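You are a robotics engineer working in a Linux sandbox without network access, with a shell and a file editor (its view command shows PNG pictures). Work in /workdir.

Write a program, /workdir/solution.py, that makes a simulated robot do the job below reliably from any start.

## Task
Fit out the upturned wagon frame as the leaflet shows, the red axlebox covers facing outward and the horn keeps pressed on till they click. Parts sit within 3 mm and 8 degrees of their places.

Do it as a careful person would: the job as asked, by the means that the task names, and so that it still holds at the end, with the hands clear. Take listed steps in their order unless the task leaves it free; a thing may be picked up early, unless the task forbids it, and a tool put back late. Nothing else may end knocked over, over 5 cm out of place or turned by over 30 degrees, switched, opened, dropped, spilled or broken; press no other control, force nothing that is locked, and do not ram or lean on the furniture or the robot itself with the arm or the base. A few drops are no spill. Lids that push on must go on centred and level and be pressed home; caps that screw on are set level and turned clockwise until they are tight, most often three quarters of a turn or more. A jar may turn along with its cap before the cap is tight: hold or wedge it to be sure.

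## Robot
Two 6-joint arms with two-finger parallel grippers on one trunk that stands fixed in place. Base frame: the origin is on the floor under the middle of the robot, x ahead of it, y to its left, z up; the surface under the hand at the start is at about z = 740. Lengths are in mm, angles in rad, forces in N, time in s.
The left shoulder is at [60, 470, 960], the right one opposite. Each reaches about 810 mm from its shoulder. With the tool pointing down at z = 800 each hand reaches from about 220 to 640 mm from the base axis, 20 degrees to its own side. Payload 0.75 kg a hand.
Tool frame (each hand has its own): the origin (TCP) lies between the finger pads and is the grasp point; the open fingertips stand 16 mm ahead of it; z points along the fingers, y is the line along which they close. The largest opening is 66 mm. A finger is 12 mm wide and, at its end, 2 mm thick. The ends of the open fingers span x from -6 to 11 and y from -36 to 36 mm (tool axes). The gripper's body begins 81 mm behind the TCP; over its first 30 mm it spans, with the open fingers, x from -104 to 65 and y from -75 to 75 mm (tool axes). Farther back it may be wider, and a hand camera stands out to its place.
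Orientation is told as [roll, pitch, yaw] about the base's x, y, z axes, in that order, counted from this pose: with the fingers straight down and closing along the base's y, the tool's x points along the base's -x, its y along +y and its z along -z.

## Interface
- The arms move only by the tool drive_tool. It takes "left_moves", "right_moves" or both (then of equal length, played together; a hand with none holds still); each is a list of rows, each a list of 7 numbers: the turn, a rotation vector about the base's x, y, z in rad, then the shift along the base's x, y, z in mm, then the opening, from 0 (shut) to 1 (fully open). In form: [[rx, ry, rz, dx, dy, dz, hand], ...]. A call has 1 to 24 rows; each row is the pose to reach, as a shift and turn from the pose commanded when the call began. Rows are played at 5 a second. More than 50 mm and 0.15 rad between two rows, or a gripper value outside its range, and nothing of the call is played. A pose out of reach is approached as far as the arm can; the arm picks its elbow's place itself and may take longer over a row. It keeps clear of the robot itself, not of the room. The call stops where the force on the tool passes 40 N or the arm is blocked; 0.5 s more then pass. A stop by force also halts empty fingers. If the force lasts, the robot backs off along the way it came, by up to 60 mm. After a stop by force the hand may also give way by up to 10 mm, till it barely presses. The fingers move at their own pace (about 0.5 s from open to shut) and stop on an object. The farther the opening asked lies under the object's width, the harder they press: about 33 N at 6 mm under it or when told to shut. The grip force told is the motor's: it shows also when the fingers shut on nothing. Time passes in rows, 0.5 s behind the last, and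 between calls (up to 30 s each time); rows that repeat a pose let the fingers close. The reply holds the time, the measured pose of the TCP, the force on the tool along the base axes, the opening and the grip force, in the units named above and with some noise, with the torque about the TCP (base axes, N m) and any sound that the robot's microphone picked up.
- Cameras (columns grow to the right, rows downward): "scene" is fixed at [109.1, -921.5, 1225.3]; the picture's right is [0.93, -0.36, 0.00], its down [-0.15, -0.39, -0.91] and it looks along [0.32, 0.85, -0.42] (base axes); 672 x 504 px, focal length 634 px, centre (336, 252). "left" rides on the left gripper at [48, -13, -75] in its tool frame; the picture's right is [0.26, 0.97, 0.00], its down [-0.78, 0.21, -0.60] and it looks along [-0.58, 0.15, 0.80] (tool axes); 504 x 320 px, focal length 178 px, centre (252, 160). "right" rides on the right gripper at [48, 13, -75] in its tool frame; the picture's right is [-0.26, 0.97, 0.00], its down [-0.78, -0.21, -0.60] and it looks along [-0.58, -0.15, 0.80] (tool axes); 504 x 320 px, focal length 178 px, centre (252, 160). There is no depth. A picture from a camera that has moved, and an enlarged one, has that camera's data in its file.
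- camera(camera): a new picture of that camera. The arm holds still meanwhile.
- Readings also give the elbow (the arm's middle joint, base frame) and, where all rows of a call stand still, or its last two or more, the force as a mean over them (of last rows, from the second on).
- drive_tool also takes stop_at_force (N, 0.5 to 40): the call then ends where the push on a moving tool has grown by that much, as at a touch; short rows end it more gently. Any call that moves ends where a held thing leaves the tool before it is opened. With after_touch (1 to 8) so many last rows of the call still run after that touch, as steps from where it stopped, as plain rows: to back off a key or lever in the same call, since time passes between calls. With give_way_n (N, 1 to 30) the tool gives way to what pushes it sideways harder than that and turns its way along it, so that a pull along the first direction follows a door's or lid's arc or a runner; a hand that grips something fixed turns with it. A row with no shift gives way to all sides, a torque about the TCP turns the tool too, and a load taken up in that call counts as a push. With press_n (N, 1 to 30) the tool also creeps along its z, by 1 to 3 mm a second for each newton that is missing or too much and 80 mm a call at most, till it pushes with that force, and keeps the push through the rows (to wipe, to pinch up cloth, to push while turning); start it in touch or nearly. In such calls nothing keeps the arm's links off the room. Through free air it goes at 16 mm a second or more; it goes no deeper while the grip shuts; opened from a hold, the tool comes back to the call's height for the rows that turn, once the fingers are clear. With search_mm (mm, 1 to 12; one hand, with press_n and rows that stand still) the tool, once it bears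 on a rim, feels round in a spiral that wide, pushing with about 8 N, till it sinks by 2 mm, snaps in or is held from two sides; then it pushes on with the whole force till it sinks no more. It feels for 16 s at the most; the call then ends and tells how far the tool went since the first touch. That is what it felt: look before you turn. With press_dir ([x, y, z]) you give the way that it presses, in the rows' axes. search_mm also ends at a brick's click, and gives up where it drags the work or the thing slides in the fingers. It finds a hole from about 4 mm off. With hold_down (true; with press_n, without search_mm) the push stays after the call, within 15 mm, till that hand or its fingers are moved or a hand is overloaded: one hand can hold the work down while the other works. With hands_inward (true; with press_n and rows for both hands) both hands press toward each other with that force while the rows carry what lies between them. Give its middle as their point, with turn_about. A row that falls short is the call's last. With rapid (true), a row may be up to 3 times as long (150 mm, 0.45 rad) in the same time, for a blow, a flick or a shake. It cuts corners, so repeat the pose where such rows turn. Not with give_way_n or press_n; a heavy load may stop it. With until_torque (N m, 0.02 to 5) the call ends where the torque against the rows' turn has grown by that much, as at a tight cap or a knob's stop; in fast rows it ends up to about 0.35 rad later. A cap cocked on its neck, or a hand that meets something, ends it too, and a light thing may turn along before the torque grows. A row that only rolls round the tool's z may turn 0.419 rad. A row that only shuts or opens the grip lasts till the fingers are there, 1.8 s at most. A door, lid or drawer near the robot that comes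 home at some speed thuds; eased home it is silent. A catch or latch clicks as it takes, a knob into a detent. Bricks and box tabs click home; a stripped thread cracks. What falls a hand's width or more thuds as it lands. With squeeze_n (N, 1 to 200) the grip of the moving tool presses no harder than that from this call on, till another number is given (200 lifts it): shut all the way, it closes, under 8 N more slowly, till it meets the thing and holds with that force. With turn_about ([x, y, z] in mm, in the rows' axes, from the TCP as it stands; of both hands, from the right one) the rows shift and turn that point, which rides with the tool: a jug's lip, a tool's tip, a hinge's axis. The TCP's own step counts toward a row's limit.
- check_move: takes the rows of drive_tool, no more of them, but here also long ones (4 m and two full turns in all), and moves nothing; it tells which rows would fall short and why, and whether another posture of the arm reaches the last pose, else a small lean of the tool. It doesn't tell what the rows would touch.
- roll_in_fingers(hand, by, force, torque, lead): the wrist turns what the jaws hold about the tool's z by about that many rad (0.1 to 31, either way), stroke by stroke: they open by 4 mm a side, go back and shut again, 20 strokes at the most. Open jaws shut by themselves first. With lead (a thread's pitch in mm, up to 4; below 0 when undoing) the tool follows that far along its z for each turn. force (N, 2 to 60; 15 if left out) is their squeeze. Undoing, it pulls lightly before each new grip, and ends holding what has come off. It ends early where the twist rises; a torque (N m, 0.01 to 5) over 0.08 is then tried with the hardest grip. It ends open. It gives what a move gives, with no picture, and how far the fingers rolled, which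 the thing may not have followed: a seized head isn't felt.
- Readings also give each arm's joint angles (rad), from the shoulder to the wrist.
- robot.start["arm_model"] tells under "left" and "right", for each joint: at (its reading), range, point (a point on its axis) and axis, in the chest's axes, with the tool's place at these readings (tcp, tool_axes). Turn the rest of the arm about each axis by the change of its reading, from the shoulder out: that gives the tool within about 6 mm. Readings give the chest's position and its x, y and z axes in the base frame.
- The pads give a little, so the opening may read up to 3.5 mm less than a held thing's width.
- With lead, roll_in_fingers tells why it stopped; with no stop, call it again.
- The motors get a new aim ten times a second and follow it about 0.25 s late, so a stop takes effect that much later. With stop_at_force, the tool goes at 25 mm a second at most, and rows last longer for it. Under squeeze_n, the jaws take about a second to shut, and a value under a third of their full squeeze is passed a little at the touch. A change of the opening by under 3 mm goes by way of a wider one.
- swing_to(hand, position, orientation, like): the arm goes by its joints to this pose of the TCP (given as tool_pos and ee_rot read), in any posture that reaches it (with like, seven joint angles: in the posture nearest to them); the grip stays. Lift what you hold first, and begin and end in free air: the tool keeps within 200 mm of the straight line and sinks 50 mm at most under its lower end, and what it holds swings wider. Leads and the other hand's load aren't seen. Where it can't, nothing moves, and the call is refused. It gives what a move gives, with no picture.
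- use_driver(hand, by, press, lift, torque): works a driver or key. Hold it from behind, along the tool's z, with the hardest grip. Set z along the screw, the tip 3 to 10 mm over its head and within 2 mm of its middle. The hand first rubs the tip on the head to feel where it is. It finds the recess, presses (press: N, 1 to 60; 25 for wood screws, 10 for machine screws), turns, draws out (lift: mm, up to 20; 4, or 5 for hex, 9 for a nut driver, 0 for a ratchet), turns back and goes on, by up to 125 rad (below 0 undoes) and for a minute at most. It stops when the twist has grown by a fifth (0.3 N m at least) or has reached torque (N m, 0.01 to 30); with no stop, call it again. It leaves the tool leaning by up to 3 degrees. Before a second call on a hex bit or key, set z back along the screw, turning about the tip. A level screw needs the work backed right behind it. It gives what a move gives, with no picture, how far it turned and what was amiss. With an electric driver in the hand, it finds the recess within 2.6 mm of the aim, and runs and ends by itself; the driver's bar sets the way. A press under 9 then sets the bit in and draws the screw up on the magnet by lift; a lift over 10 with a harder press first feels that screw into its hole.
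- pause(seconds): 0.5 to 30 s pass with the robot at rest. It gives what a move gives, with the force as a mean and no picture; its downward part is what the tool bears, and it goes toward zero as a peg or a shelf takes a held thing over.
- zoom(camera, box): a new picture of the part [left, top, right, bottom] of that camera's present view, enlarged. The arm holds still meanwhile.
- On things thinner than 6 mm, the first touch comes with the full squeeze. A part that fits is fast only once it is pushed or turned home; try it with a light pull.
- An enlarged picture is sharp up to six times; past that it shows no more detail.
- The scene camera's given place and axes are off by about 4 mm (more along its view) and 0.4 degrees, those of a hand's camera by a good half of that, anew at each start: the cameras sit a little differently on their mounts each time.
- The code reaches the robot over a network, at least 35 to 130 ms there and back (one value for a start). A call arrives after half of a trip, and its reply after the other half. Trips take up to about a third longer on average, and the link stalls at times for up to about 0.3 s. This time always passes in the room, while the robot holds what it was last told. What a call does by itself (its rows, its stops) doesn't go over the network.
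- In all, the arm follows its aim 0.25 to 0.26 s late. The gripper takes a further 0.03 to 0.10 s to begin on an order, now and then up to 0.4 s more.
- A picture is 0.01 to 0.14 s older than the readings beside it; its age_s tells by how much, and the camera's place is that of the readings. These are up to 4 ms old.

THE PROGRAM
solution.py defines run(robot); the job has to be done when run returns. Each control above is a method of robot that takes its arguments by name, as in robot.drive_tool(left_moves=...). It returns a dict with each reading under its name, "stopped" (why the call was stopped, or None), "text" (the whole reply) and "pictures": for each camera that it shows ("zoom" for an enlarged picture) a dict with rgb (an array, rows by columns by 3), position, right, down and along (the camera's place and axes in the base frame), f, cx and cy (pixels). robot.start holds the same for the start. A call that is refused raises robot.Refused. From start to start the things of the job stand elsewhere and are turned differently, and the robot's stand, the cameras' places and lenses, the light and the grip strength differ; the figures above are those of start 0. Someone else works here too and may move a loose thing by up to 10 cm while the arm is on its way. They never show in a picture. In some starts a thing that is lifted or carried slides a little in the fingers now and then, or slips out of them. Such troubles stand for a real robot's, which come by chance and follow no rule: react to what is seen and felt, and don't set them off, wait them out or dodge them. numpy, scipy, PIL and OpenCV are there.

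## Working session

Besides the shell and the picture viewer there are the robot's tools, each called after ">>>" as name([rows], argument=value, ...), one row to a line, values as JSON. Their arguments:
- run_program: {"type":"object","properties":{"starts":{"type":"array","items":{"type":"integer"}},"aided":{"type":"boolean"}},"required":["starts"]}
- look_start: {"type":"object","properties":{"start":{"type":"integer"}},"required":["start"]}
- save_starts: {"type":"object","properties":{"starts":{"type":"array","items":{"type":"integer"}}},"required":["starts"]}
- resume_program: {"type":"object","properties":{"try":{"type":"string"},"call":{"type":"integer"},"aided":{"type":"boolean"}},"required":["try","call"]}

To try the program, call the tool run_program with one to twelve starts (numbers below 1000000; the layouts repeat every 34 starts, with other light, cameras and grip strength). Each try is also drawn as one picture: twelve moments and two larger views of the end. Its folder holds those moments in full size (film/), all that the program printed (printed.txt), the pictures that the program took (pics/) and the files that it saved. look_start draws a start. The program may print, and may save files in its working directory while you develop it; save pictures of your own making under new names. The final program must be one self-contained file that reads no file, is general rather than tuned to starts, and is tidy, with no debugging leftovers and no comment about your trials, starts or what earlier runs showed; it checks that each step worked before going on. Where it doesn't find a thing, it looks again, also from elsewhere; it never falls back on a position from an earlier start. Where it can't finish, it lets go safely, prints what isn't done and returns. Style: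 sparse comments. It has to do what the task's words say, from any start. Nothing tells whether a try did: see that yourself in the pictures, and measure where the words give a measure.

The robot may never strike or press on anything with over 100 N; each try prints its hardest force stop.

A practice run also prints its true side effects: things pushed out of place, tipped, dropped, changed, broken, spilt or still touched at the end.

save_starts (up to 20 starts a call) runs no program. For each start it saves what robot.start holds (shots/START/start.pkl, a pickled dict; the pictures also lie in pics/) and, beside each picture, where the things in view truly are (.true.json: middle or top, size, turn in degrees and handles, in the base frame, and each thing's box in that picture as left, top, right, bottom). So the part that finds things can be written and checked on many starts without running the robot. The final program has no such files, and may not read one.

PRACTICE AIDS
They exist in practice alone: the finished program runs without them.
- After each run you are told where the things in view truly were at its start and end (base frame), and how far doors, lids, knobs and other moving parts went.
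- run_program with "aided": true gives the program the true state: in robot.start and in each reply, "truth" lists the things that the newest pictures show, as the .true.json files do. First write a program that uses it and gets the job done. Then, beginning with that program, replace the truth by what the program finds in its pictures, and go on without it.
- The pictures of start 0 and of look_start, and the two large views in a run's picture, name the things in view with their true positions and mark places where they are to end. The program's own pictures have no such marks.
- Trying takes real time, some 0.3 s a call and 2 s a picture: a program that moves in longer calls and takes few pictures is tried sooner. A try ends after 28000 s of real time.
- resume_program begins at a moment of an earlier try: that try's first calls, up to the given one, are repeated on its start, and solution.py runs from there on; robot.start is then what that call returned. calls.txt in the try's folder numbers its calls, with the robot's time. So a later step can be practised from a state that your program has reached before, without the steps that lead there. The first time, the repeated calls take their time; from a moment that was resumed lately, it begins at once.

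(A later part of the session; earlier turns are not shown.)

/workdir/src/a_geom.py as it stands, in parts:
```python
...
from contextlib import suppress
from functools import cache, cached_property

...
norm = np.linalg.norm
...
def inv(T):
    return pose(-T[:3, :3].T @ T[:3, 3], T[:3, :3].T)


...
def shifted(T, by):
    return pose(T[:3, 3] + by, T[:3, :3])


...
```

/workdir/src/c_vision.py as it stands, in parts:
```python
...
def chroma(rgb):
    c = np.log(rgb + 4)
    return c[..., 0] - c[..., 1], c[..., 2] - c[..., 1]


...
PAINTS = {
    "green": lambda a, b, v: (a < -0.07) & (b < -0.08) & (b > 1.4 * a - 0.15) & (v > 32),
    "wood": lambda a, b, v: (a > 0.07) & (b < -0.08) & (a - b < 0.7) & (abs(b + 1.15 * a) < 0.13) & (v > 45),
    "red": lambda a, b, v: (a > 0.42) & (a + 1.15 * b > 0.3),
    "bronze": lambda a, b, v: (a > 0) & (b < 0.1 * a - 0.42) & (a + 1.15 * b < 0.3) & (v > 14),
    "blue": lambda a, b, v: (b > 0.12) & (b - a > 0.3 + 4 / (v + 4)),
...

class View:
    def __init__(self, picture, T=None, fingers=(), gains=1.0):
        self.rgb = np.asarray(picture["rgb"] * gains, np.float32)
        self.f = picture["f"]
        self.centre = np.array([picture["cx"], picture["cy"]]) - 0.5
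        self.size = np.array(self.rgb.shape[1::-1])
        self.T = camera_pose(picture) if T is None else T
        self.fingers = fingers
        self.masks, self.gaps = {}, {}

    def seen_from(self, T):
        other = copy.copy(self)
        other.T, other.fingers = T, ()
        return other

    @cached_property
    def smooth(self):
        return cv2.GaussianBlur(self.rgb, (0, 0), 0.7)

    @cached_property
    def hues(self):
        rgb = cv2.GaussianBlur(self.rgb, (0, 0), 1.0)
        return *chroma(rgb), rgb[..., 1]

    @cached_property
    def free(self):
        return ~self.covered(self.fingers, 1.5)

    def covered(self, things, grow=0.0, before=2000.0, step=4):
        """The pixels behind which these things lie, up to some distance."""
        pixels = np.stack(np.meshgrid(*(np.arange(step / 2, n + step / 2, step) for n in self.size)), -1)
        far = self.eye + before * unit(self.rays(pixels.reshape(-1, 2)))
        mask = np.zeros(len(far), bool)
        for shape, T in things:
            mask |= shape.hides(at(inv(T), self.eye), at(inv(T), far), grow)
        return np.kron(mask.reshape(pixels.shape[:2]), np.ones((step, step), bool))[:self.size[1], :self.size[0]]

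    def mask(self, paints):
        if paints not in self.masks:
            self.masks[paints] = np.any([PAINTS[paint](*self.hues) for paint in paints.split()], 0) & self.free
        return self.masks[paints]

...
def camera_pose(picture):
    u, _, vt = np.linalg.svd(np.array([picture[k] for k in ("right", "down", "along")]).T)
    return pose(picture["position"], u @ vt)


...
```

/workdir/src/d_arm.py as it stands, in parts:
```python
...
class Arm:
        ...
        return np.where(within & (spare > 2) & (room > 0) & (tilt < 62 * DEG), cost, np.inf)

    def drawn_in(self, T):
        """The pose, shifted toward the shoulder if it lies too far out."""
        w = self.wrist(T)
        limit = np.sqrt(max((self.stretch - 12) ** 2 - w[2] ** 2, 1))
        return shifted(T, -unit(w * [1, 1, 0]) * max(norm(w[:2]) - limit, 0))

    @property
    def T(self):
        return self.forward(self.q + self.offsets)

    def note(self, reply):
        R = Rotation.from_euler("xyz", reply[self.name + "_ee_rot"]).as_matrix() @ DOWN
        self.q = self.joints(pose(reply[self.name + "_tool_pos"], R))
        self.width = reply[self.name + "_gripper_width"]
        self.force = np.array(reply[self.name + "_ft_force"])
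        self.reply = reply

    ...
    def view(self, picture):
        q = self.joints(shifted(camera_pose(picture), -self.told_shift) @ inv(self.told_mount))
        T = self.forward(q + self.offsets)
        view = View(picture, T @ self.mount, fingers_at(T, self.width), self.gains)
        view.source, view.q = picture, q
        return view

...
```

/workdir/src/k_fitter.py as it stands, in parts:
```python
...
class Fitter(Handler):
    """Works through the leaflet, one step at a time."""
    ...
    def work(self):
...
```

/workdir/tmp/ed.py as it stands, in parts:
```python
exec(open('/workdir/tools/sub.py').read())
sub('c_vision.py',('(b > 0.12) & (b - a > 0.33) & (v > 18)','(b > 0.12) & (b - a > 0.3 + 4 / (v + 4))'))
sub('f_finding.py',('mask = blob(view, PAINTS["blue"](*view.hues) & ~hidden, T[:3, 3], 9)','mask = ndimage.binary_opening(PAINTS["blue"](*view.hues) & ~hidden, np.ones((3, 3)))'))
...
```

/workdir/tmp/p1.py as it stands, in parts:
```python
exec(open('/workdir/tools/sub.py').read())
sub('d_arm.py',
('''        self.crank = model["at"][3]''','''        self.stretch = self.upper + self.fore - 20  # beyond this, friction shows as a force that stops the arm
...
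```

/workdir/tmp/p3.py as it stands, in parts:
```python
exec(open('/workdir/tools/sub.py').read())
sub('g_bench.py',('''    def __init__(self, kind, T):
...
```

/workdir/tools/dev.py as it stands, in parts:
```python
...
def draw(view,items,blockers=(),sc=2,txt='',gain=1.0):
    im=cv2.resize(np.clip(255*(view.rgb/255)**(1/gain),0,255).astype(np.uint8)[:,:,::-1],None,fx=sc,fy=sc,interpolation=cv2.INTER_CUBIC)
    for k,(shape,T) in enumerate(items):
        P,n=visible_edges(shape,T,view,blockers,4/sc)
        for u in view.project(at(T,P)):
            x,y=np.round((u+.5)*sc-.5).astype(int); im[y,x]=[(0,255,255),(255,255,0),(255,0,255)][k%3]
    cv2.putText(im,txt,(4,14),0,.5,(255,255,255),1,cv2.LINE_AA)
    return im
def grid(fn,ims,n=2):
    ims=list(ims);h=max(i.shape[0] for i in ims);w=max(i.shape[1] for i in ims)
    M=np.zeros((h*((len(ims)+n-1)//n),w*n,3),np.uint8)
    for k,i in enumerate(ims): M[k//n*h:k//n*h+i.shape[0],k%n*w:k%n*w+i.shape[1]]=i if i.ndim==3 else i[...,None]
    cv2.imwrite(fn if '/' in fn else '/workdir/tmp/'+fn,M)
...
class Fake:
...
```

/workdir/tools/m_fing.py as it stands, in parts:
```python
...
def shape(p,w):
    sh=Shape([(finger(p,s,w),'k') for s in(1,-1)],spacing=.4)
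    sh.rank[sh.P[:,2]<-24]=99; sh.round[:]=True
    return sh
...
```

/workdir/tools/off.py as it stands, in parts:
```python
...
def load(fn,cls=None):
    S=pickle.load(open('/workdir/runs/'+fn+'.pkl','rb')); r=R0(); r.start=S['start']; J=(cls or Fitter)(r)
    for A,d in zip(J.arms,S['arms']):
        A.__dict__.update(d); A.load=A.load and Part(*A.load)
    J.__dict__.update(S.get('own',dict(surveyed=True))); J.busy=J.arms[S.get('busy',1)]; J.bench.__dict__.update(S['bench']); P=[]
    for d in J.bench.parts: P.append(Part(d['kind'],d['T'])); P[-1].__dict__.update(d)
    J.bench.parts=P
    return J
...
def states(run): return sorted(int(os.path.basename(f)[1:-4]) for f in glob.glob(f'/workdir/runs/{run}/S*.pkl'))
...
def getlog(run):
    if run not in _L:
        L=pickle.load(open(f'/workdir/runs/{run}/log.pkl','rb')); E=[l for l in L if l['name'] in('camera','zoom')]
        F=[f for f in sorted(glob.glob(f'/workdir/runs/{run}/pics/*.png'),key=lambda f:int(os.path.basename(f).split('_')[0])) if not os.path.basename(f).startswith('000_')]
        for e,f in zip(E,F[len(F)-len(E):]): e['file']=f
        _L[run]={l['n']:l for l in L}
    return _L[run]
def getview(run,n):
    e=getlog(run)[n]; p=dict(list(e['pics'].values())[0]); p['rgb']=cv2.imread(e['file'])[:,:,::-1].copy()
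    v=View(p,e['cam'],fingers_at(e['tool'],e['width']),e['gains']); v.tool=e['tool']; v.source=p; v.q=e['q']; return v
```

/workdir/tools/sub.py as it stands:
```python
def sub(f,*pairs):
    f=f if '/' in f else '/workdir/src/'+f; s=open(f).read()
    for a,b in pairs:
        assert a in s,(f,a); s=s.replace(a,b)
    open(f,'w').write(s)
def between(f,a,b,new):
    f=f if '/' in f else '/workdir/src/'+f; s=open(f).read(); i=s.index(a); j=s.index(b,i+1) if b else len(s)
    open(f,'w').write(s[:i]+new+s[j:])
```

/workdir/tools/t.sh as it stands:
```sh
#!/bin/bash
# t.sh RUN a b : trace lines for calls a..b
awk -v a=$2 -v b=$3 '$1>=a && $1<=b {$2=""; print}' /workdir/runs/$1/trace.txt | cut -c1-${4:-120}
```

>>> run_program(starts=[1,2,3,5,6,7,9,10,11,12,13,15], aided=true)

```text
start 1: the program ran to its end; ended at 590 s after 396 calls; force stops 0; side effects: none; picture: runs/032_start1/film.png
truly, at the start (base frame, mm): wagon frame middle [535.0, 6.0, 774.0], turned -82.0 degrees; axle spring middle [637.0, -374.0, 749.0], turned 142.0 degrees; axlebox middle [588.0, -226.0, 760.0], turned 131.0 degrees; buffer middle [348.0, 338.0, 762.0], turned 3.0 degrees; axle spring middle [332.0, -100.0, 749.0], turned -84.0 degrees; axlebox middle [298.0, -181.0, 750.0], turned 177.0 degrees; buffer middle [353.0, 244.0, 762.0], turned 3.0 degrees; axle spring middle [383.0, -292.0, 759.0], turned -175.0 degrees; axlebox middle [672.0, -351.0, 750.0], turned -105.0 degrees; buffer middle [405.0, 356.0, 762.0], turned -177.0 degrees; axle spring middle [352.0, -31.0, 749.0], turned -13.0 degrees; axlebox middle [401.0, -67.0, 750.0], turned -62.0 degrees; buffer middle [410.0, 261.0, 762.0], turned -177.0 degrees; wheelset middle [532.0, 356.0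, 781.0], turned -87.0 degrees; wheelset middle [537.0, 256.0, 781.0], turned -87.0 degrees; brake cylinder middle [565.0, -335.0, 771.0], turned -112.0 degrees
truly, at the end (base frame, mm): wagon frame middle [557.0, -41.0, 774.0], turned -82.0 degrees; axle spring middle [637.0, -374.0, 749.0], turned 142.0 degrees; axlebox middle [558.0, -580.0, 750.0], turned 31.0 degrees; buffer middle [348.0, 338.0, 762.0], turned 3.0 degrees; axle spring middle [436.0, -318.0, 759.0], turned 51.0 degrees; axlebox middle [377.0, -598.0, 750.0], turned 136.0 degrees; buffer middle [353.0, 244.0, 762.0], turned 3.0 degrees; axle spring middle [383.0, -292.0, 759.0], turned -175.0 degrees; axlebox middle [672.0, -351.0, 750.0], turned -105.0 degrees; buffer middle [405.0, 356.0, 762.0], turned -177.0 degrees; axle spring middle [377.0, -379.0, 759.0], turned 33.0 degrees; axlebox middle [537.0, -477.0, 750.0], turned 135.0 degrees; buffer middle [410.0, 261.0, 762.0], turned -177.0 degrees; wheelset middle [532.0, 356.0, 781.0], turned -87.0 degrees; wheelset middle [537.0, 256.0, 781.0], turned -87.0 degrees; brake cylinder middle [565.0, -335.0, 771.0], turned -112.0 degrees
Not fitted: 4 x buffer, 1 x cylinder, 4 x spring, 4 x axlebox, 2 x wheelset, 4 x keep
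325 482s the frame can't be gripped; 330 492s the frame can't be gripped; 334 497s the frame can't be gripped; 338 502s the frame can't be gripped; 342 507s the frame can't be gripped; 346 512s the frame can't be gripped; 381 561s the frame can't be gripped; 387 575s the frame can't be gripped; 391 580s the frame can't be gripped; 395 585s the frame can't be gripped
cpu 90

start 2: the simulator could not run this start; take another

start 3: the program did not end by itself; ended at 106 s after 113 calls; force stops 0; side effects: none; picture: runs/032_start3/film.png
truly, at the start (base frame, mm): wagon frame middle [525.0, 7.0, 774.0], turned -99.0 degrees; axle spring middle [289.0, -28.0, 749.0], turned 119.0 degrees; axlebox middle [397.0, -65.0, 750.0], turned 104.0 degrees; buffer middle [344.0, 390.0, 762.0], turned 6.0 degrees; axle spring middle [676.0, -250.0, 749.0], turned 12.0 degrees; axlebox middle [532.0, -472.0, 750.0], turned 161.0 degrees; buffer middle [353.0, 296.0, 762.0], turned 6.0 degrees; axle spring middle [389.0, 34.0, 749.0], turned -26.0 degrees; axlebox middle [313.0, -278.0, 750.0], turned -102.0 degrees; buffer middle [400.0, 410.0, 762.0], turned -174.0 degrees; axle spring middle [637.0, -376.0, 749.0], turned -39.0 degrees; axlebox middle [314.0, -413.0, 754.0], turned 6.0 degrees; buffer middle [410.0, 316.0, 762.0], turned -174.0 degrees; wheelset middle [526.0, 417.0, 781.0], turned -84.0 degrees; wheelset middle [537.0, 317.0, 781.0], turned -84.0 degrees; brake cylinder middle [594.0, -224.0, 771.0], turned -69.0 degrees
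truly, at the end (base frame, mm): wagon frame middle [525.0, 7.0, 774.0], turned -99.0 degrees; axlebox middle [397.0, -65.0, 750.0], turned 104.0 degrees; buffer middle [344.0, 390.0, 762.0], turned 6.0 degrees; axle spring middle [676.0, -250.0, 749.0], turned 12.0 degrees; axlebox middle [532.0, -472.0, 750.0], turned 161.0 degrees; buffer middle [353.0, 296.0, 762.0], turned 6.0 degrees; axle spring middle [389.0, 34.0, 749.0], turned -26.0 degrees; axlebox middle [313.0, -278.0, 750.0], turned -102.0 degrees; buffer middle [400.0, 410.0, 762.0], turned -174.0 degrees; axle spring middle [637.0, -376.0, 749.0], turned -39.0 degrees; axlebox middle [314.0, -413.0, 754.0], turned 6.0 degrees; buffer middle [410.0, 316.0, 762.0], turned -174.0 degrees; wheelset middle [526.0, 417.0, 781.0], turned -84.0 degrees; wheelset middle [537.0, 317.0, 781.0], turned -84.0 degrees; brake cylinder middle [594.0, -224.0, 771.0], turned -69.0 degrees; horn keep middle [511.0, -263.0, 756.0], turned -151.0 degrees

start 5: the simulator could not run this start; take another

start 6: the simulator could not run this start; take another

start 7: the simulator could not run this start; take another

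start 9: the simulator could not run this start; take another

start 10: the program ran to its end; ended at 842 s after 504 calls; force stops 0; side effects: none; picture: runs/032_start10/film.png
truly, at the start (base frame, mm): wagon frame middle [539.0, 16.0, 774.0], turned -92.0 degrees; axle spring middle [310.0, -128.0, 749.0], turned 45.0 degrees; axlebox middle [530.0, -194.0, 753.0], turned -150.0 degrees; buffer middle [362.0, 404.0, 762.0], turned -5.0 degrees; axle spring middle [554.0, -309.0, 759.0], turned 102.0 degrees; axlebox middle [341.0, -56.0, 750.0], turned 166.0 degrees; buffer middle [354.0, 310.0, 762.0], turned -5.0 degrees; axle spring middle [452.0, -398.0, 759.0], turned -1.0 degrees; axlebox middle [433.0, -189.0, 750.0], turned 119.0 degrees; buffer middle [421.0, 414.0, 762.0], turned 175.0 degrees; axle spring middle [350.0, -236.0, 759.0], turned 66.0 degrees; axlebox middle [298.0, -292.0, 750.0], turned -9.0 degrees; buffer middle [413.0, 319.0, 762.0], turned 175.0 degrees; wheelset middle [547.0, 396.0, 781.0], turned -95.0 degrees; wheelset middle [538.0, 297.0, 781.0], turned -95.0 degrees; brake cylinder middle [617.0, -173.0, 761.0], turned 93.0 degrees
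truly, at the end (base frame, mm): wagon frame middle [539.0, 16.0, 774.0], turned -92.0 degrees; axle spring middle [365.0, -379.0, 759.0], turned 15.0 degrees; axlebox middle [533.0, -192.0, 753.0], turned 160.0 degrees; buffer middle [362.0, 404.0, 762.0], turned -5.0 degrees; axle spring middle [554.0, -309.0, 759.0], turned 102.0 degrees; axlebox middle [464.0, -318.0, 760.0], turned 135.0 degrees; buffer middle [354.0, 310.0, 762.0], turned -5.0 degrees; axle spring middle [530.0, -414.0, 759.0], turned -8.0 degrees; axlebox middle [527.0, -380.0, 760.0], turned 135.0 degrees; buffer middle [421.0, 414.0, 762.0], turned 175.0 degrees; axle spring middle [350.0, -236.0, 759.0], turned 66.0 degrees; axlebox middle [298.0, -292.0, 750.0], turned -9.0 degrees; buffer middle [413.0, 319.0, 762.0], turned 175.0 degrees; wheelset middle [547.0, 396.0, 781.0], turned -95.0 degrees; wheelset middle [538.0, 297.0, 781.0], turned -95.0 degrees; brake cylinder middle [565.0, -498.0, 761.0], turned -37.0 degrees
Not fitted: 4 x buffer, 1 x cylinder, 4 x spring, 4 x axlebox, 2 x wheelset, 4 x keep
275 444s the fingers missed the axlebox; 336 547s the fingers missed the axlebox; 390 634s the fingers missed the axlebox; 412 672s the fingers missed the axlebox; 438 716s the fingers missed the axlebox; 449 737s the frame can't be gripped; 465 766s the fingers missed the axlebox; 476 786s the frame can't be gripped; 492 816s the fingers missed the axlebox; 503 836s the frame can't be gripped
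cpu 101

start 11: the program ran to its end; ended at 670 s after 457 calls; force stops 0; side effects: none; picture: runs/032_start11/film.png
truly, at the start (base frame, mm): wagon frame middle [513.0, 38.0, 774.0], turned 88.0 degrees; axlebox middle [297.0, -438.0, 750.0], turned 84.0 degrees; buffer middle [347.0, 375.0, 762.0], turned 2.0 degrees; axle spring middle [367.0, -159.0, 749.0], turned -168.0 degrees; axlebox middle [612.0, -163.0, 750.0], turned 172.0 degrees; buffer middle [350.0, 280.0, 762.0], turned 2.0 degrees; axle spring middle [396.0, -426.0, 759.0], turned -102.0 degrees; axlebox middle [343.0, -347.0, 760.0], turned 129.0 degrees; buffer middle [404.0, 392.0, 762.0], turned -178.0 degrees; axle spring middle [292.0, -361.0, 749.0], turned -38.0 degrees; axlebox middle [311.0, -190.0, 750.0], turned 120.0 degrees; buffer middle [407.0, 297.0, 762.0], turned -178.0 degrees; wheelset middle [531.0, 389.0, 781.0], turned -88.0 degrees; wheelset middle [534.0, 289.0, 781.0], turned -88.0 degrees; brake cylinder middle [560.0, -307.0, 771.0], turned 47.0 degrees; horn keep middle [420.0, -139.0, 746.0], turned 0.0 degrees
truly, at the end (base frame, mm): wagon frame middle [513.0, 38.0, 774.0], turned 88.0 degrees; axle spring middle [571.0, -469.0, 749.0], turned 161.0 degrees; axlebox middle [297.0, -438.0, 750.0], turned 84.0 degrees; buffer middle [347.0, 375.0, 762.0], turned 2.0 degrees; axle spring middle [519.0, -381.0, 759.0], turned -32.0 degrees; axlebox middle [540.0, -541.0, 749.0], turned 179.0 degrees; buffer middle [350.0, 280.0, 762.0], turned 2.0 degrees; axle spring middle [396.0, -426.0, 759.0], turned -102.0 degrees; axlebox middle [343.0, -347.0, 760.0], turned 129.0 degrees; buffer middle [404.0, 392.0, 762.0], turned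 -178.0 degrees; axle spring middle [292.0, -361.0, 749.0], turned -38.0 degrees; axlebox middle [461.0, -480.0, 750.0], turned 120.0 degrees; buffer middle [407.0, 297.0, 762.0], turned -178.0 degrees; wheelset middle [531.0, 389.0, 781.0], turned -88.0 degrees; wheelset middle [534.0, 289.0, 781.0], turned -88.0 degrees; brake cylinder middle [560.0, -307.0, 771.0], turned 47.0 degrees
Not fitted: 4 x buffer, 1 x cylinder, 4 x spring, 4 x axlebox, 2 x wheelset, 4 x keep
253 395s the frame can't be gripped; 258 403s the frame can't be gripped; 294 453s the frame can't be gripped; 299 462s the frame can't be gripped; 318 494s right arm: stopped in row 9 (right hand): the held thing left; 401 580s the frame can't be gripped; 443 644s the frame can't be gripped; 448 654s the frame can't be gripped; 452 659s the frame can't be gripped; 456 664s the frame can't be gripped
cpu 96

start 12: the program ran to its end; ended at 706 s after 468 calls; force stops 0; side effects: none; picture: runs/032_start12/film.png
truly, at the start (base frame, mm): wagon frame middle [410.0, -61.0, 774.0], turned 1.0 degrees; axle spring middle [357.0, -182.0, 749.0], turned -174.0 degrees; axlebox middle [506.0, -287.0, 750.0], turned -50.0 degrees; buffer middle [315.0, 293.0, 762.0], turned -3.0 degrees; axle spring middle [393.0, -473.0, 759.0], turned 85.0 degrees; axlebox middle [452.0, -444.0, 760.0], turned 7.0 degrees; buffer middle [311.0, 198.0, 762.0], turned -3.0 degrees; axle spring middle [374.0, -226.0, 749.0], turned -20.0 degrees; axlebox middle [490.0, -178.0, 750.0], turned 51.0 degrees; buffer middle [373.0, 304.0, 762.0], turned 178.0 degrees; axle spring middle [561.0, -395.0, 759.0], turned -113.0 degrees; axlebox middle [613.0, -354.0, 750.0], turned -109.0 degrees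; buffer middle [369.0, 209.0, 762.0], turned 178.0 degrees; wheelset middle [499.0, 292.0, 781.0], turned -93.0 degrees; wheelset middle [495.0, 192.0, 781.0], turned -93.0 degrees; brake cylinder middle [470.0, -233.0, 761.0], turned -63.0 degrees
truly, at the end (base frame, mm): wagon frame middle [410.0, -61.0, 774.0], turned 1.0 degrees; axle spring middle [331.0, -503.0, 759.0], turned 83.0 degrees; axlebox middle [450.0, -643.0, 750.0], turned 165.0 degrees; buffer middle [315.0, 293.0, 762.0], turned -3.0 degrees; axle spring middle [393.0, -473.0, 759.0], turned 85.0 degrees; axlebox middle [452.0, -444.0, 760.0], turned 7.0 degrees; buffer middle [311.0, 198.0, 762.0], turned -3.0 degrees; axle spring middle [369.0, -583.0, 749.0], turned -72.0 degrees; axlebox middle [333.0, -423.0, 760.0], turned 164.0 degrees; buffer middle [373.0, 304.0, 762.0], turned 178.0 degrees; axle spring middle [561.0, -395.0, 759.0], turned -113.0 degrees; axlebox middle [613.0, -354.0, 750.0], turned -109.0 degrees; buffer middle [369.0, 209.0, 762.0], turned 178.0 degrees; wheelset middle [499.0, 292.0, 781.0], turned -93.0 degrees; wheelset middle [495.0, 192.0, 781.0], turned -93.0 degrees; brake cylinder middle [531.0, -586.0, 761.0], turned -159.0 degrees
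Not fitted: 4 x buffer, 1 x cylinder, 4 x spring, 4 x axlebox, 2 x wheelset, 4 x keep
46 135s the views of the frame don't agree; 364 554s the frame can't be gripped; 434 658s the frame can't be gripped; 439 669s the frame can't be gripped; 443 673s the frame can't be gripped; 447 678s the frame can't be gripped; 451 682s the frame can't be gripped; 455 687s the frame can't be gripped; 459 691s the frame can't be gripped; 463 696s the frame can't be gripped; 467 701s the frame can't be gripped
cpu 98

start 13: the program ran to its end; ended at 630 s after 467 calls; force stops 0; side effects: none; picture: runs/032_start13/film.png
truly, at the start (base frame, mm): wagon frame middle [521.0, -1.0, 774.0], turned -89.0 degrees; axle spring middle [445.0, -400.0, 759.0], turned -118.0 degrees; axlebox middle [391.0, -108.0, 750.0], turned -2.0 degrees; buffer middle [338.0, 369.0, 762.0], turned 1.0 degrees; axle spring middle [692.0, -352.0, 749.0], turned 145.0 degrees; axlebox middle [374.0, -287.0, 760.0], turned -13.0 degrees; buffer middle [339.0, 274.0, 762.0], turned 1.0 degrees; axle spring middle [303.0, 5.0, 749.0], turned -160.0 degrees; axlebox middle [316.0, -94.0, 750.0], turned 127.0 degrees; buffer middle [395.0, 384.0, 762.0], turned -179.0 degrees; axle spring middle [609.0, -384.0, 759.0], turned -4.0 degrees; axlebox middle [436.0, -220.0, 760.0], turned -139.0 degrees; buffer middle [396.0, 289.0, 762.0], turned -179.0 degrees; wheelset middle [522.0, 379.0, 781.0], turned -89.0 degrees; wheelset middle [523.0, 279.0, 781.0], turned -89.0 degrees; brake cylinder middle [448.0, -459.0, 761.0], turned -78.0 degrees
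truly, at the end (base frame, mm): wagon frame middle [521.0, -1.0, 774.0], turned -89.0 degrees; axle spring middle [445.0, -400.0, 759.0], turned -118.0 degrees; axlebox middle [524.0, -398.0, 760.0], turned -105.0 degrees; buffer middle [338.0, 369.0, 762.0], turned 1.0 degrees; axle spring middle [692.0, -352.0, 749.0], turned 145.0 degrees; axlebox middle [374.0, -287.0, 760.0], turned -13.0 degrees; buffer middle [339.0, 274.0, 762.0], turned 1.0 degrees; axle spring middle [444.0, -318.0, 759.0], turned -99.0 degrees; axlebox middle [386.0, -537.0, 750.0], turned 120.0 degrees; buffer middle [395.0, 384.0, 762.0], turned -179.0 degrees; axle spring middle [609.0, -384.0, 759.0], turned -4.0 degrees; axlebox middle [486.0, -577.0, 750.0], turned 120.0 degrees; buffer middle [396.0, 289.0, 762.0], turned -179.0 degrees; wheelset middle [522.0, 379.0, 781.0], turned -89.0 degrees; wheelset middle [523.0, 279.0, 781.0], turned -89.0 degrees; brake cylinder middle [448.0, -459.0, 761.0], turned -78.0 degrees
Not fitted: 4 x buffer, 1 x cylinder, 4 x spring, 4 x axlebox, 2 x wheelset, 4 x keep
255 376s the axlebox has been moved; 369 490s the frame can't be gripped; 437 587s the frame can't be gripped; 442 595s the frame can't be gripped; 446 600s the frame can't be gripped; 450 605s the frame can't be gripped; 454 609s the frame can't be gripped; 458 615s the frame can't be gripped; 462 619s the frame can't be gripped; 466 624s the frame can't be gripped
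cpu 92

start 15: the simulator could not run this start; take another
```

```bash
cd /workdir; free -m; cat /sys/fs/cgroup/memory.max /sys/fs/cgroup/memory.peak /sys/fs/cgroup/memory.events 2>/dev/null; nproc; df -h /workdir | tail -1; du -sh runs; for s in 2 3 5 6 7 9 15; do echo == $s; ls runs/032_start$s 2>/dev/null | head -8 | tr '\n' ' '; ls runs/032_start$s/pics 2>/dev/null | wc -l; tail -3 runs/032_start$s/printed.txt 2>/dev/null; done; ls -la runs/031_start8
```

```text
               total        used        free      shared  buff/cache   available
Mem:            3984         388        3525          13         301        3596
Swap:              0           0           0
2
/dev/vda        252G  4.2G   78G   6% /
2.7G	runs
== 2
pics printed.txt solution.py trace.txt 166
== 3
calls.txt film film.png pics printed.txt solution.py 144
== 5
pics printed.txt solution.py trace.txt 158
== 6
pics printed.txt solution.py 40
== 7
pics printed.txt solution.py 36
== 9
pics printed.txt solution.py 112
== 15
pics printed.txt solution.py 124
total 136
drwxr-xr-x  4 agent agent   4096 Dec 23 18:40 .
drwxr-xr-x 74 agent agent   4096 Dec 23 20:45 ..
drwxr-xr-x  2 agent agent  12288 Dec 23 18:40 .link
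drwxr-xr-x  2 agent agent   4096 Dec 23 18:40 pics
-rw-r--r--  1 agent agent      0 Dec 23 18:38 printed.txt
-rw-r--r--  1 agent agent 110486 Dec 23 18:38 solution.py
-rw-r--r--  1 agent agent    388 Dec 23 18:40 trace.txt
```

```bash
cd /workdir; dmesg 2>/dev/null | grep -i -E "killed|oom" | tail -3; cat > tools/replay.py <<'EOF'
# replay.py RUN ncalls : feeds logged replies to the present code (valid while the calls keep their order)
exec(open('/workdir/tools/off.py').read())
import resource
rss=lambda:resource.getrusage(resource.RUSAGE_SELF).ru_maxrss//1024
class Stop(Exception): pass
class Replay:
    class Refused(Exception): pass
    def __init__(s,run,last):
        s.L=getlog(run); s.start=Fake([s.L[0]],run).start; s.n=0; s.last=last; s.m=0
    def __getattr__(s,name):
        def call(**a):
            s.n+=1
            if rss()>s.m+15: s.m=rss(); print('call',s.n,'rss',s.m,'cpu %.0f'%time.process_time(),s.L.get(s.n-1,{}).get('stack'))
            if s.n>s.last or s.L[s.n]['name']!=name: raise Stop(s.n)
            e=s.L[s.n]; r=dict(e['rep'])
            if 'file' in e: r['pictures']={c:{**p,'rgb':cv2.imread(e['file'])[:,:,::-1].copy()} for c,p in e['pics'].items()}
            return r
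        return call
if __name__=='__main__':
    print('import',rss())
    R=Replay(sys.argv[1],int(sys.argv[2])); J=Fitter(R)
    if len(sys.argv)<4:
        def trace(*a): pass
    try: J.work()
    except Stop as e: print('stop',e,rss(),time.process_time())
EOF
OMP_NUM_THREADS=1 python tools/replay.py 032_start13 260
```

```text
import 114
call 1 rss 120 cpu 1 None
call 6 rss 167 cpu 2 ['step', 'step', 'calibrate', 'sight_frame']
call 25 rss 218 cpu 4 ['work', 'step', 'step', 'calibrate']
call 28 rss 265 cpu 4 ['step', 'step', 'calibrate', 'sight_frame']
call 47 rss 282 cpu 7 ['work', 'step', 'step', 'calibrate']
call 70 rss 300 cpu 7 ['step', 'step', 'survey', 'sweep']
call 79 rss 316 cpu 7 ['step', 'step', 'survey', 'sweep']
call 90 rss 333 cpu 7 ['step', 'step', 'survey', 'sweep']
call 99 rss 351 cpu 7 ['step', 'step', 'survey', 'sweep']
call 108 rss 368 cpu 7 ['step', 'step', 'survey', 'sweep']
call 112 rss 676 cpu 11 ['step', 'step', 'survey', 'sweep']
call 120 rss 694 cpu 12 ['step', 'survey', 'inspect', 'look_at']
call 124 rss 728 cpu 13 ['step', 'survey', 'inspect', 'look_at']
stop 261 728 27.363468019
```

```bash
cd /workdir; cat > tmp/p4.py <<'EOF'
exec(open('/workdir/tools/sub.py').read())
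sub('a_geom.py',('from functools import cache, cached_property','from functools import cache, cached_property, lru_cache'))
between('c_vision.py','class View:','    @cached_property\n    def free','''class View:
    def __init__(self, picture, T=None, fingers=(), gains=1.0):
        self.source, self.gains = picture, np.float32(gains)
        self.f = picture["f"]
        self.centre = np.array([picture["cx"], picture["cy"]]) - 0.5
        self.size = np.array(picture["rgb"].shape[1::-1])
        self.T = camera_pose(picture) if T is None else T
        self.fingers = fingers

    def seen_from(self, T):
        return View(self.source, T, (), self.gains)

    @property
    def rgb(self):
        return np.float32(self.source["rgb"]) * self.gains

    @property
    @lru_cache(maxsize=4)
    def smooth(self):
        return cv2.GaussianBlur(self.rgb, (0, 0), 0.7)

    @property
    @lru_cache(maxsize=2)
    def hues(self):
        rgb = cv2.GaussianBlur(self.rgb, (0, 0), 1.0)
        return *chroma(rgb), rgb[..., 1]

''')
between('c_vision.py','    def mask(self','    @property\n    def eye','''    @lru_cache(maxsize=24)
    def mask(self, paints):
        return np.any([PAINTS[paint](*self.hues) for paint in paints.split()], 0) & self.free

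    @lru_cache(maxsize=32)
    def gap(self, paints):
        """Each pixel's distance from these paints."""
        return cv2.distanceTransform(np.uint8(~self.mask(paints)), cv2.DIST_L2, 3)

''')
sub('d_arm.py',('view.source, view.q = picture, q','view.q = q'))
EOF
python tmp/p4.py; OMP_NUM_THREADS=1 python tools/replay.py 032_start13 260; tools/t.sh 032_start10 255 340 | grep -v -E "glided|press|saved"; tools/t.sh 032_start13 235 275 | grep -v -E "glided|press|saved"
```

```text
import 114
call 1 rss 120 cpu 1 None
call 6 rss 165 cpu 1 ['step', 'step', 'calibrate', 'sight_frame']
call 28 rss 208 cpu 3 ['step', 'step', 'calibrate', 'sight_frame']
call 112 rss 235 cpu 9 ['step', 'step', 'survey', 'sweep']
call 128 rss 253 cpu 11 ['step', 'survey', 'inspect', 'look_at']
call 189 rss 317 cpu 21 ['step', 'survey', 'inspect', 'look_at']
stop 235 317 21.588407379
257  inspect axlebox 0.40 [521.6 -384.4 756.4] 96.16
259  inspect axlebox 0.89 [519.9 -382.6 760.6] 0.81
259  aside axlebox [522.3 -196.2 753.5] 9.70
262  before pick axlebox 0.75 [0.4 0.4 1.0] 1.13
274  at pick [-0.5 -1.3 -0.9] [-0.7 0.6 0.1]
275  width 22.70 18.60 22.20
275  TROUBLE the fingers missed the axlebox
280  find frame 0.80 831 [-0.3 -0.1 0.3] [0.1 0.1 0.1]
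285  inspect axlebox 0.90 [521.3 -196.5 754.7] 89.27
285  aside cylinder [611.1 -174.0 756.0] 3.34
288  before pick cylinder 0.84 [-1.2 0.6 -3.5] -1.20
300  at pick [-2.1 -1.0 -1.2] [-0.2 0.9 0.1]
301  width 31.30 32 22.10
303  in hand 0.66 [-0.0 -0.1 0.8] [0.6 1.5 0.2]
307  in hand 0.59 [1.3 -0.0 -2.9] [-0.2 -0.4 -0.2]
325  inspect cylinder 0.69 [559.2 -499.7 753.5] 0.63
325  aside axlebox [521.3 -196.5 753.7] 9.75
327  before pick axlebox 0.77 [1.1 0.2 0.8] 0.99
335  at pick [0.4 -0.6 -0.5] [-0.3 0.6 0.2]
336  width 22.70 18.60 22.20
336  TROUBLE the fingers missed the axlebox
235  in hand 0.92 [-0.0 0.0 0.0] [-0.0 0.1 0.0]
253  inspect axlebox 0.81 [379.5 -540.8 750.1] 0.69
253  aside axlebox [387.5 -109.8 750.1] 1.37
255  before pick axlebox 0.03 [-1.7 -0.1 1.1] 0.87
255  TROUBLE the axlebox has been moved
260  find frame 0.84 829 [0.1 0.2 0.3] [0.0 -0.0 -0.1]
264  inspect None 0.00 [387.5 -109.8 750.1] 0.00
266  inspect None 0.00 [387.5 -109.8 750.1] 0.00
```

```bash
cd /workdir; grep -E "width|at pick|aside axle|TROUBLE" runs/032_start10/trace.txt | cut -c1-100 | tail -28; cat > tmp/q2.py <<'EOF'
exec(open('/workdir/tools/off.py').read())
run='032_start10'
J=load(run+'/S285') if 285 in states(run) else None
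P=[p for p in J.bench.parts if norm(p.middle-[521,-196,754])<8][0]; print(P.T)
ims=[draw(getview(run,n),[(P.shape,shifted(P.T,P.bias*Z))],sc=1,txt=str(n),gain=1.3) for n in(283,285,327)]
L=getlog(run); A=J.arms[1]; A.note(L[335]['last']); print(inv(P.T)@A.T); print([ (n,L[n]['rep'].get('right_gripper_width'),L[n]['rep'].get('right_ft_force')) for n in range(333,340)])
grid('a.png',ims,3)
EOF
OMP_NUM_THREADS=1 python tmp/q2.py
```

```text
335 546s at pick [0.4 -0.6 -0.5] [-0.3 0.6 0.2]
336 547s width 22.70 18.60 22.20
336 547s TROUBLE the fingers missed the axlebox
356 584s at pick [-0.6 -0.3 0.6] [-0.0 0.3 0.1]
357 585s width 10.80 11.50 22.30
378 614s aside axlebox [521.8 -196.1 753.6] 9.88
389 632s at pick [-0.1 0.2 -0.5] [-0.4 0.7 0.1]
390 634s width 22.70 18.60 21.90
390 634s TROUBLE the fingers missed the axlebox
401 653s aside axlebox [523.2 -194.7 753.6] 9.45
411 671s at pick [0.6 0.4 1.9] [-0.3 0.6 0.3]
412 672s width 22.70 18.60 22.20
412 672s TROUBLE the fingers missed the axlebox
423 692s aside axlebox [524.1 -193.6 753.6] 9.51
437 715s at pick [-0.9 -1.6 0.0] [-0.1 0.6 0.0]
438 716s width 22.70 18.60 22.40
438 716s TROUBLE the fingers missed the axlebox
449 737s TROUBLE the frame can't be gripped
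454 746s aside axlebox [523.3 -195.3 753.6] 9.83
464 764s at pick [0.7 -0.6 1.1] [0.0 0.3 0.1]
465 766s width 22.70 18.60 21.40
465 766s TROUBLE the fingers missed the axlebox
476 786s TROUBLE the frame can't be gripped
481 796s aside axlebox [524.3 -194.6 753.6] 9.46
491 814s at pick [-0.5 -0.8 -0.9] [-0.5 0.5 -0.0]
492 816s width 22.70 18.60 21.90
492 816s TROUBLE the fingers missed the axlebox
503 836s TROUBLE the frame can't be gripped
[[   0.01    0.96   -0.28  521.3 ]
 [  -0.01    0.28    0.96 -196.54]
 [   1.     -0.      0.01  753.66]
 [   0.      0.      0.      1.  ]]
[[ 0.59  0.02 -0.81  6.86]
 [ 0.37 -0.9   0.25 -1.36]
 [-0.72 -0.44 -0.53  7.78]
 [ 0.    0.    0.    1.  ]]
[(333, 45.0, [-4.5, -2.8, 4.3]), (334, 45.0, [-8.4, -7.5, 4.5]), (335, 45.0, [-8.3, -7.9, 4.2]), (336, 22.7, [-7.1, -6.7, 3.6]), (337, 22.7, [-7.8, -7.0, 4.0]), (338, 32.8, [-7.3, -7.2, 3.7]), (339, 32.8, [1.6, 1.2, -7.3])]
```

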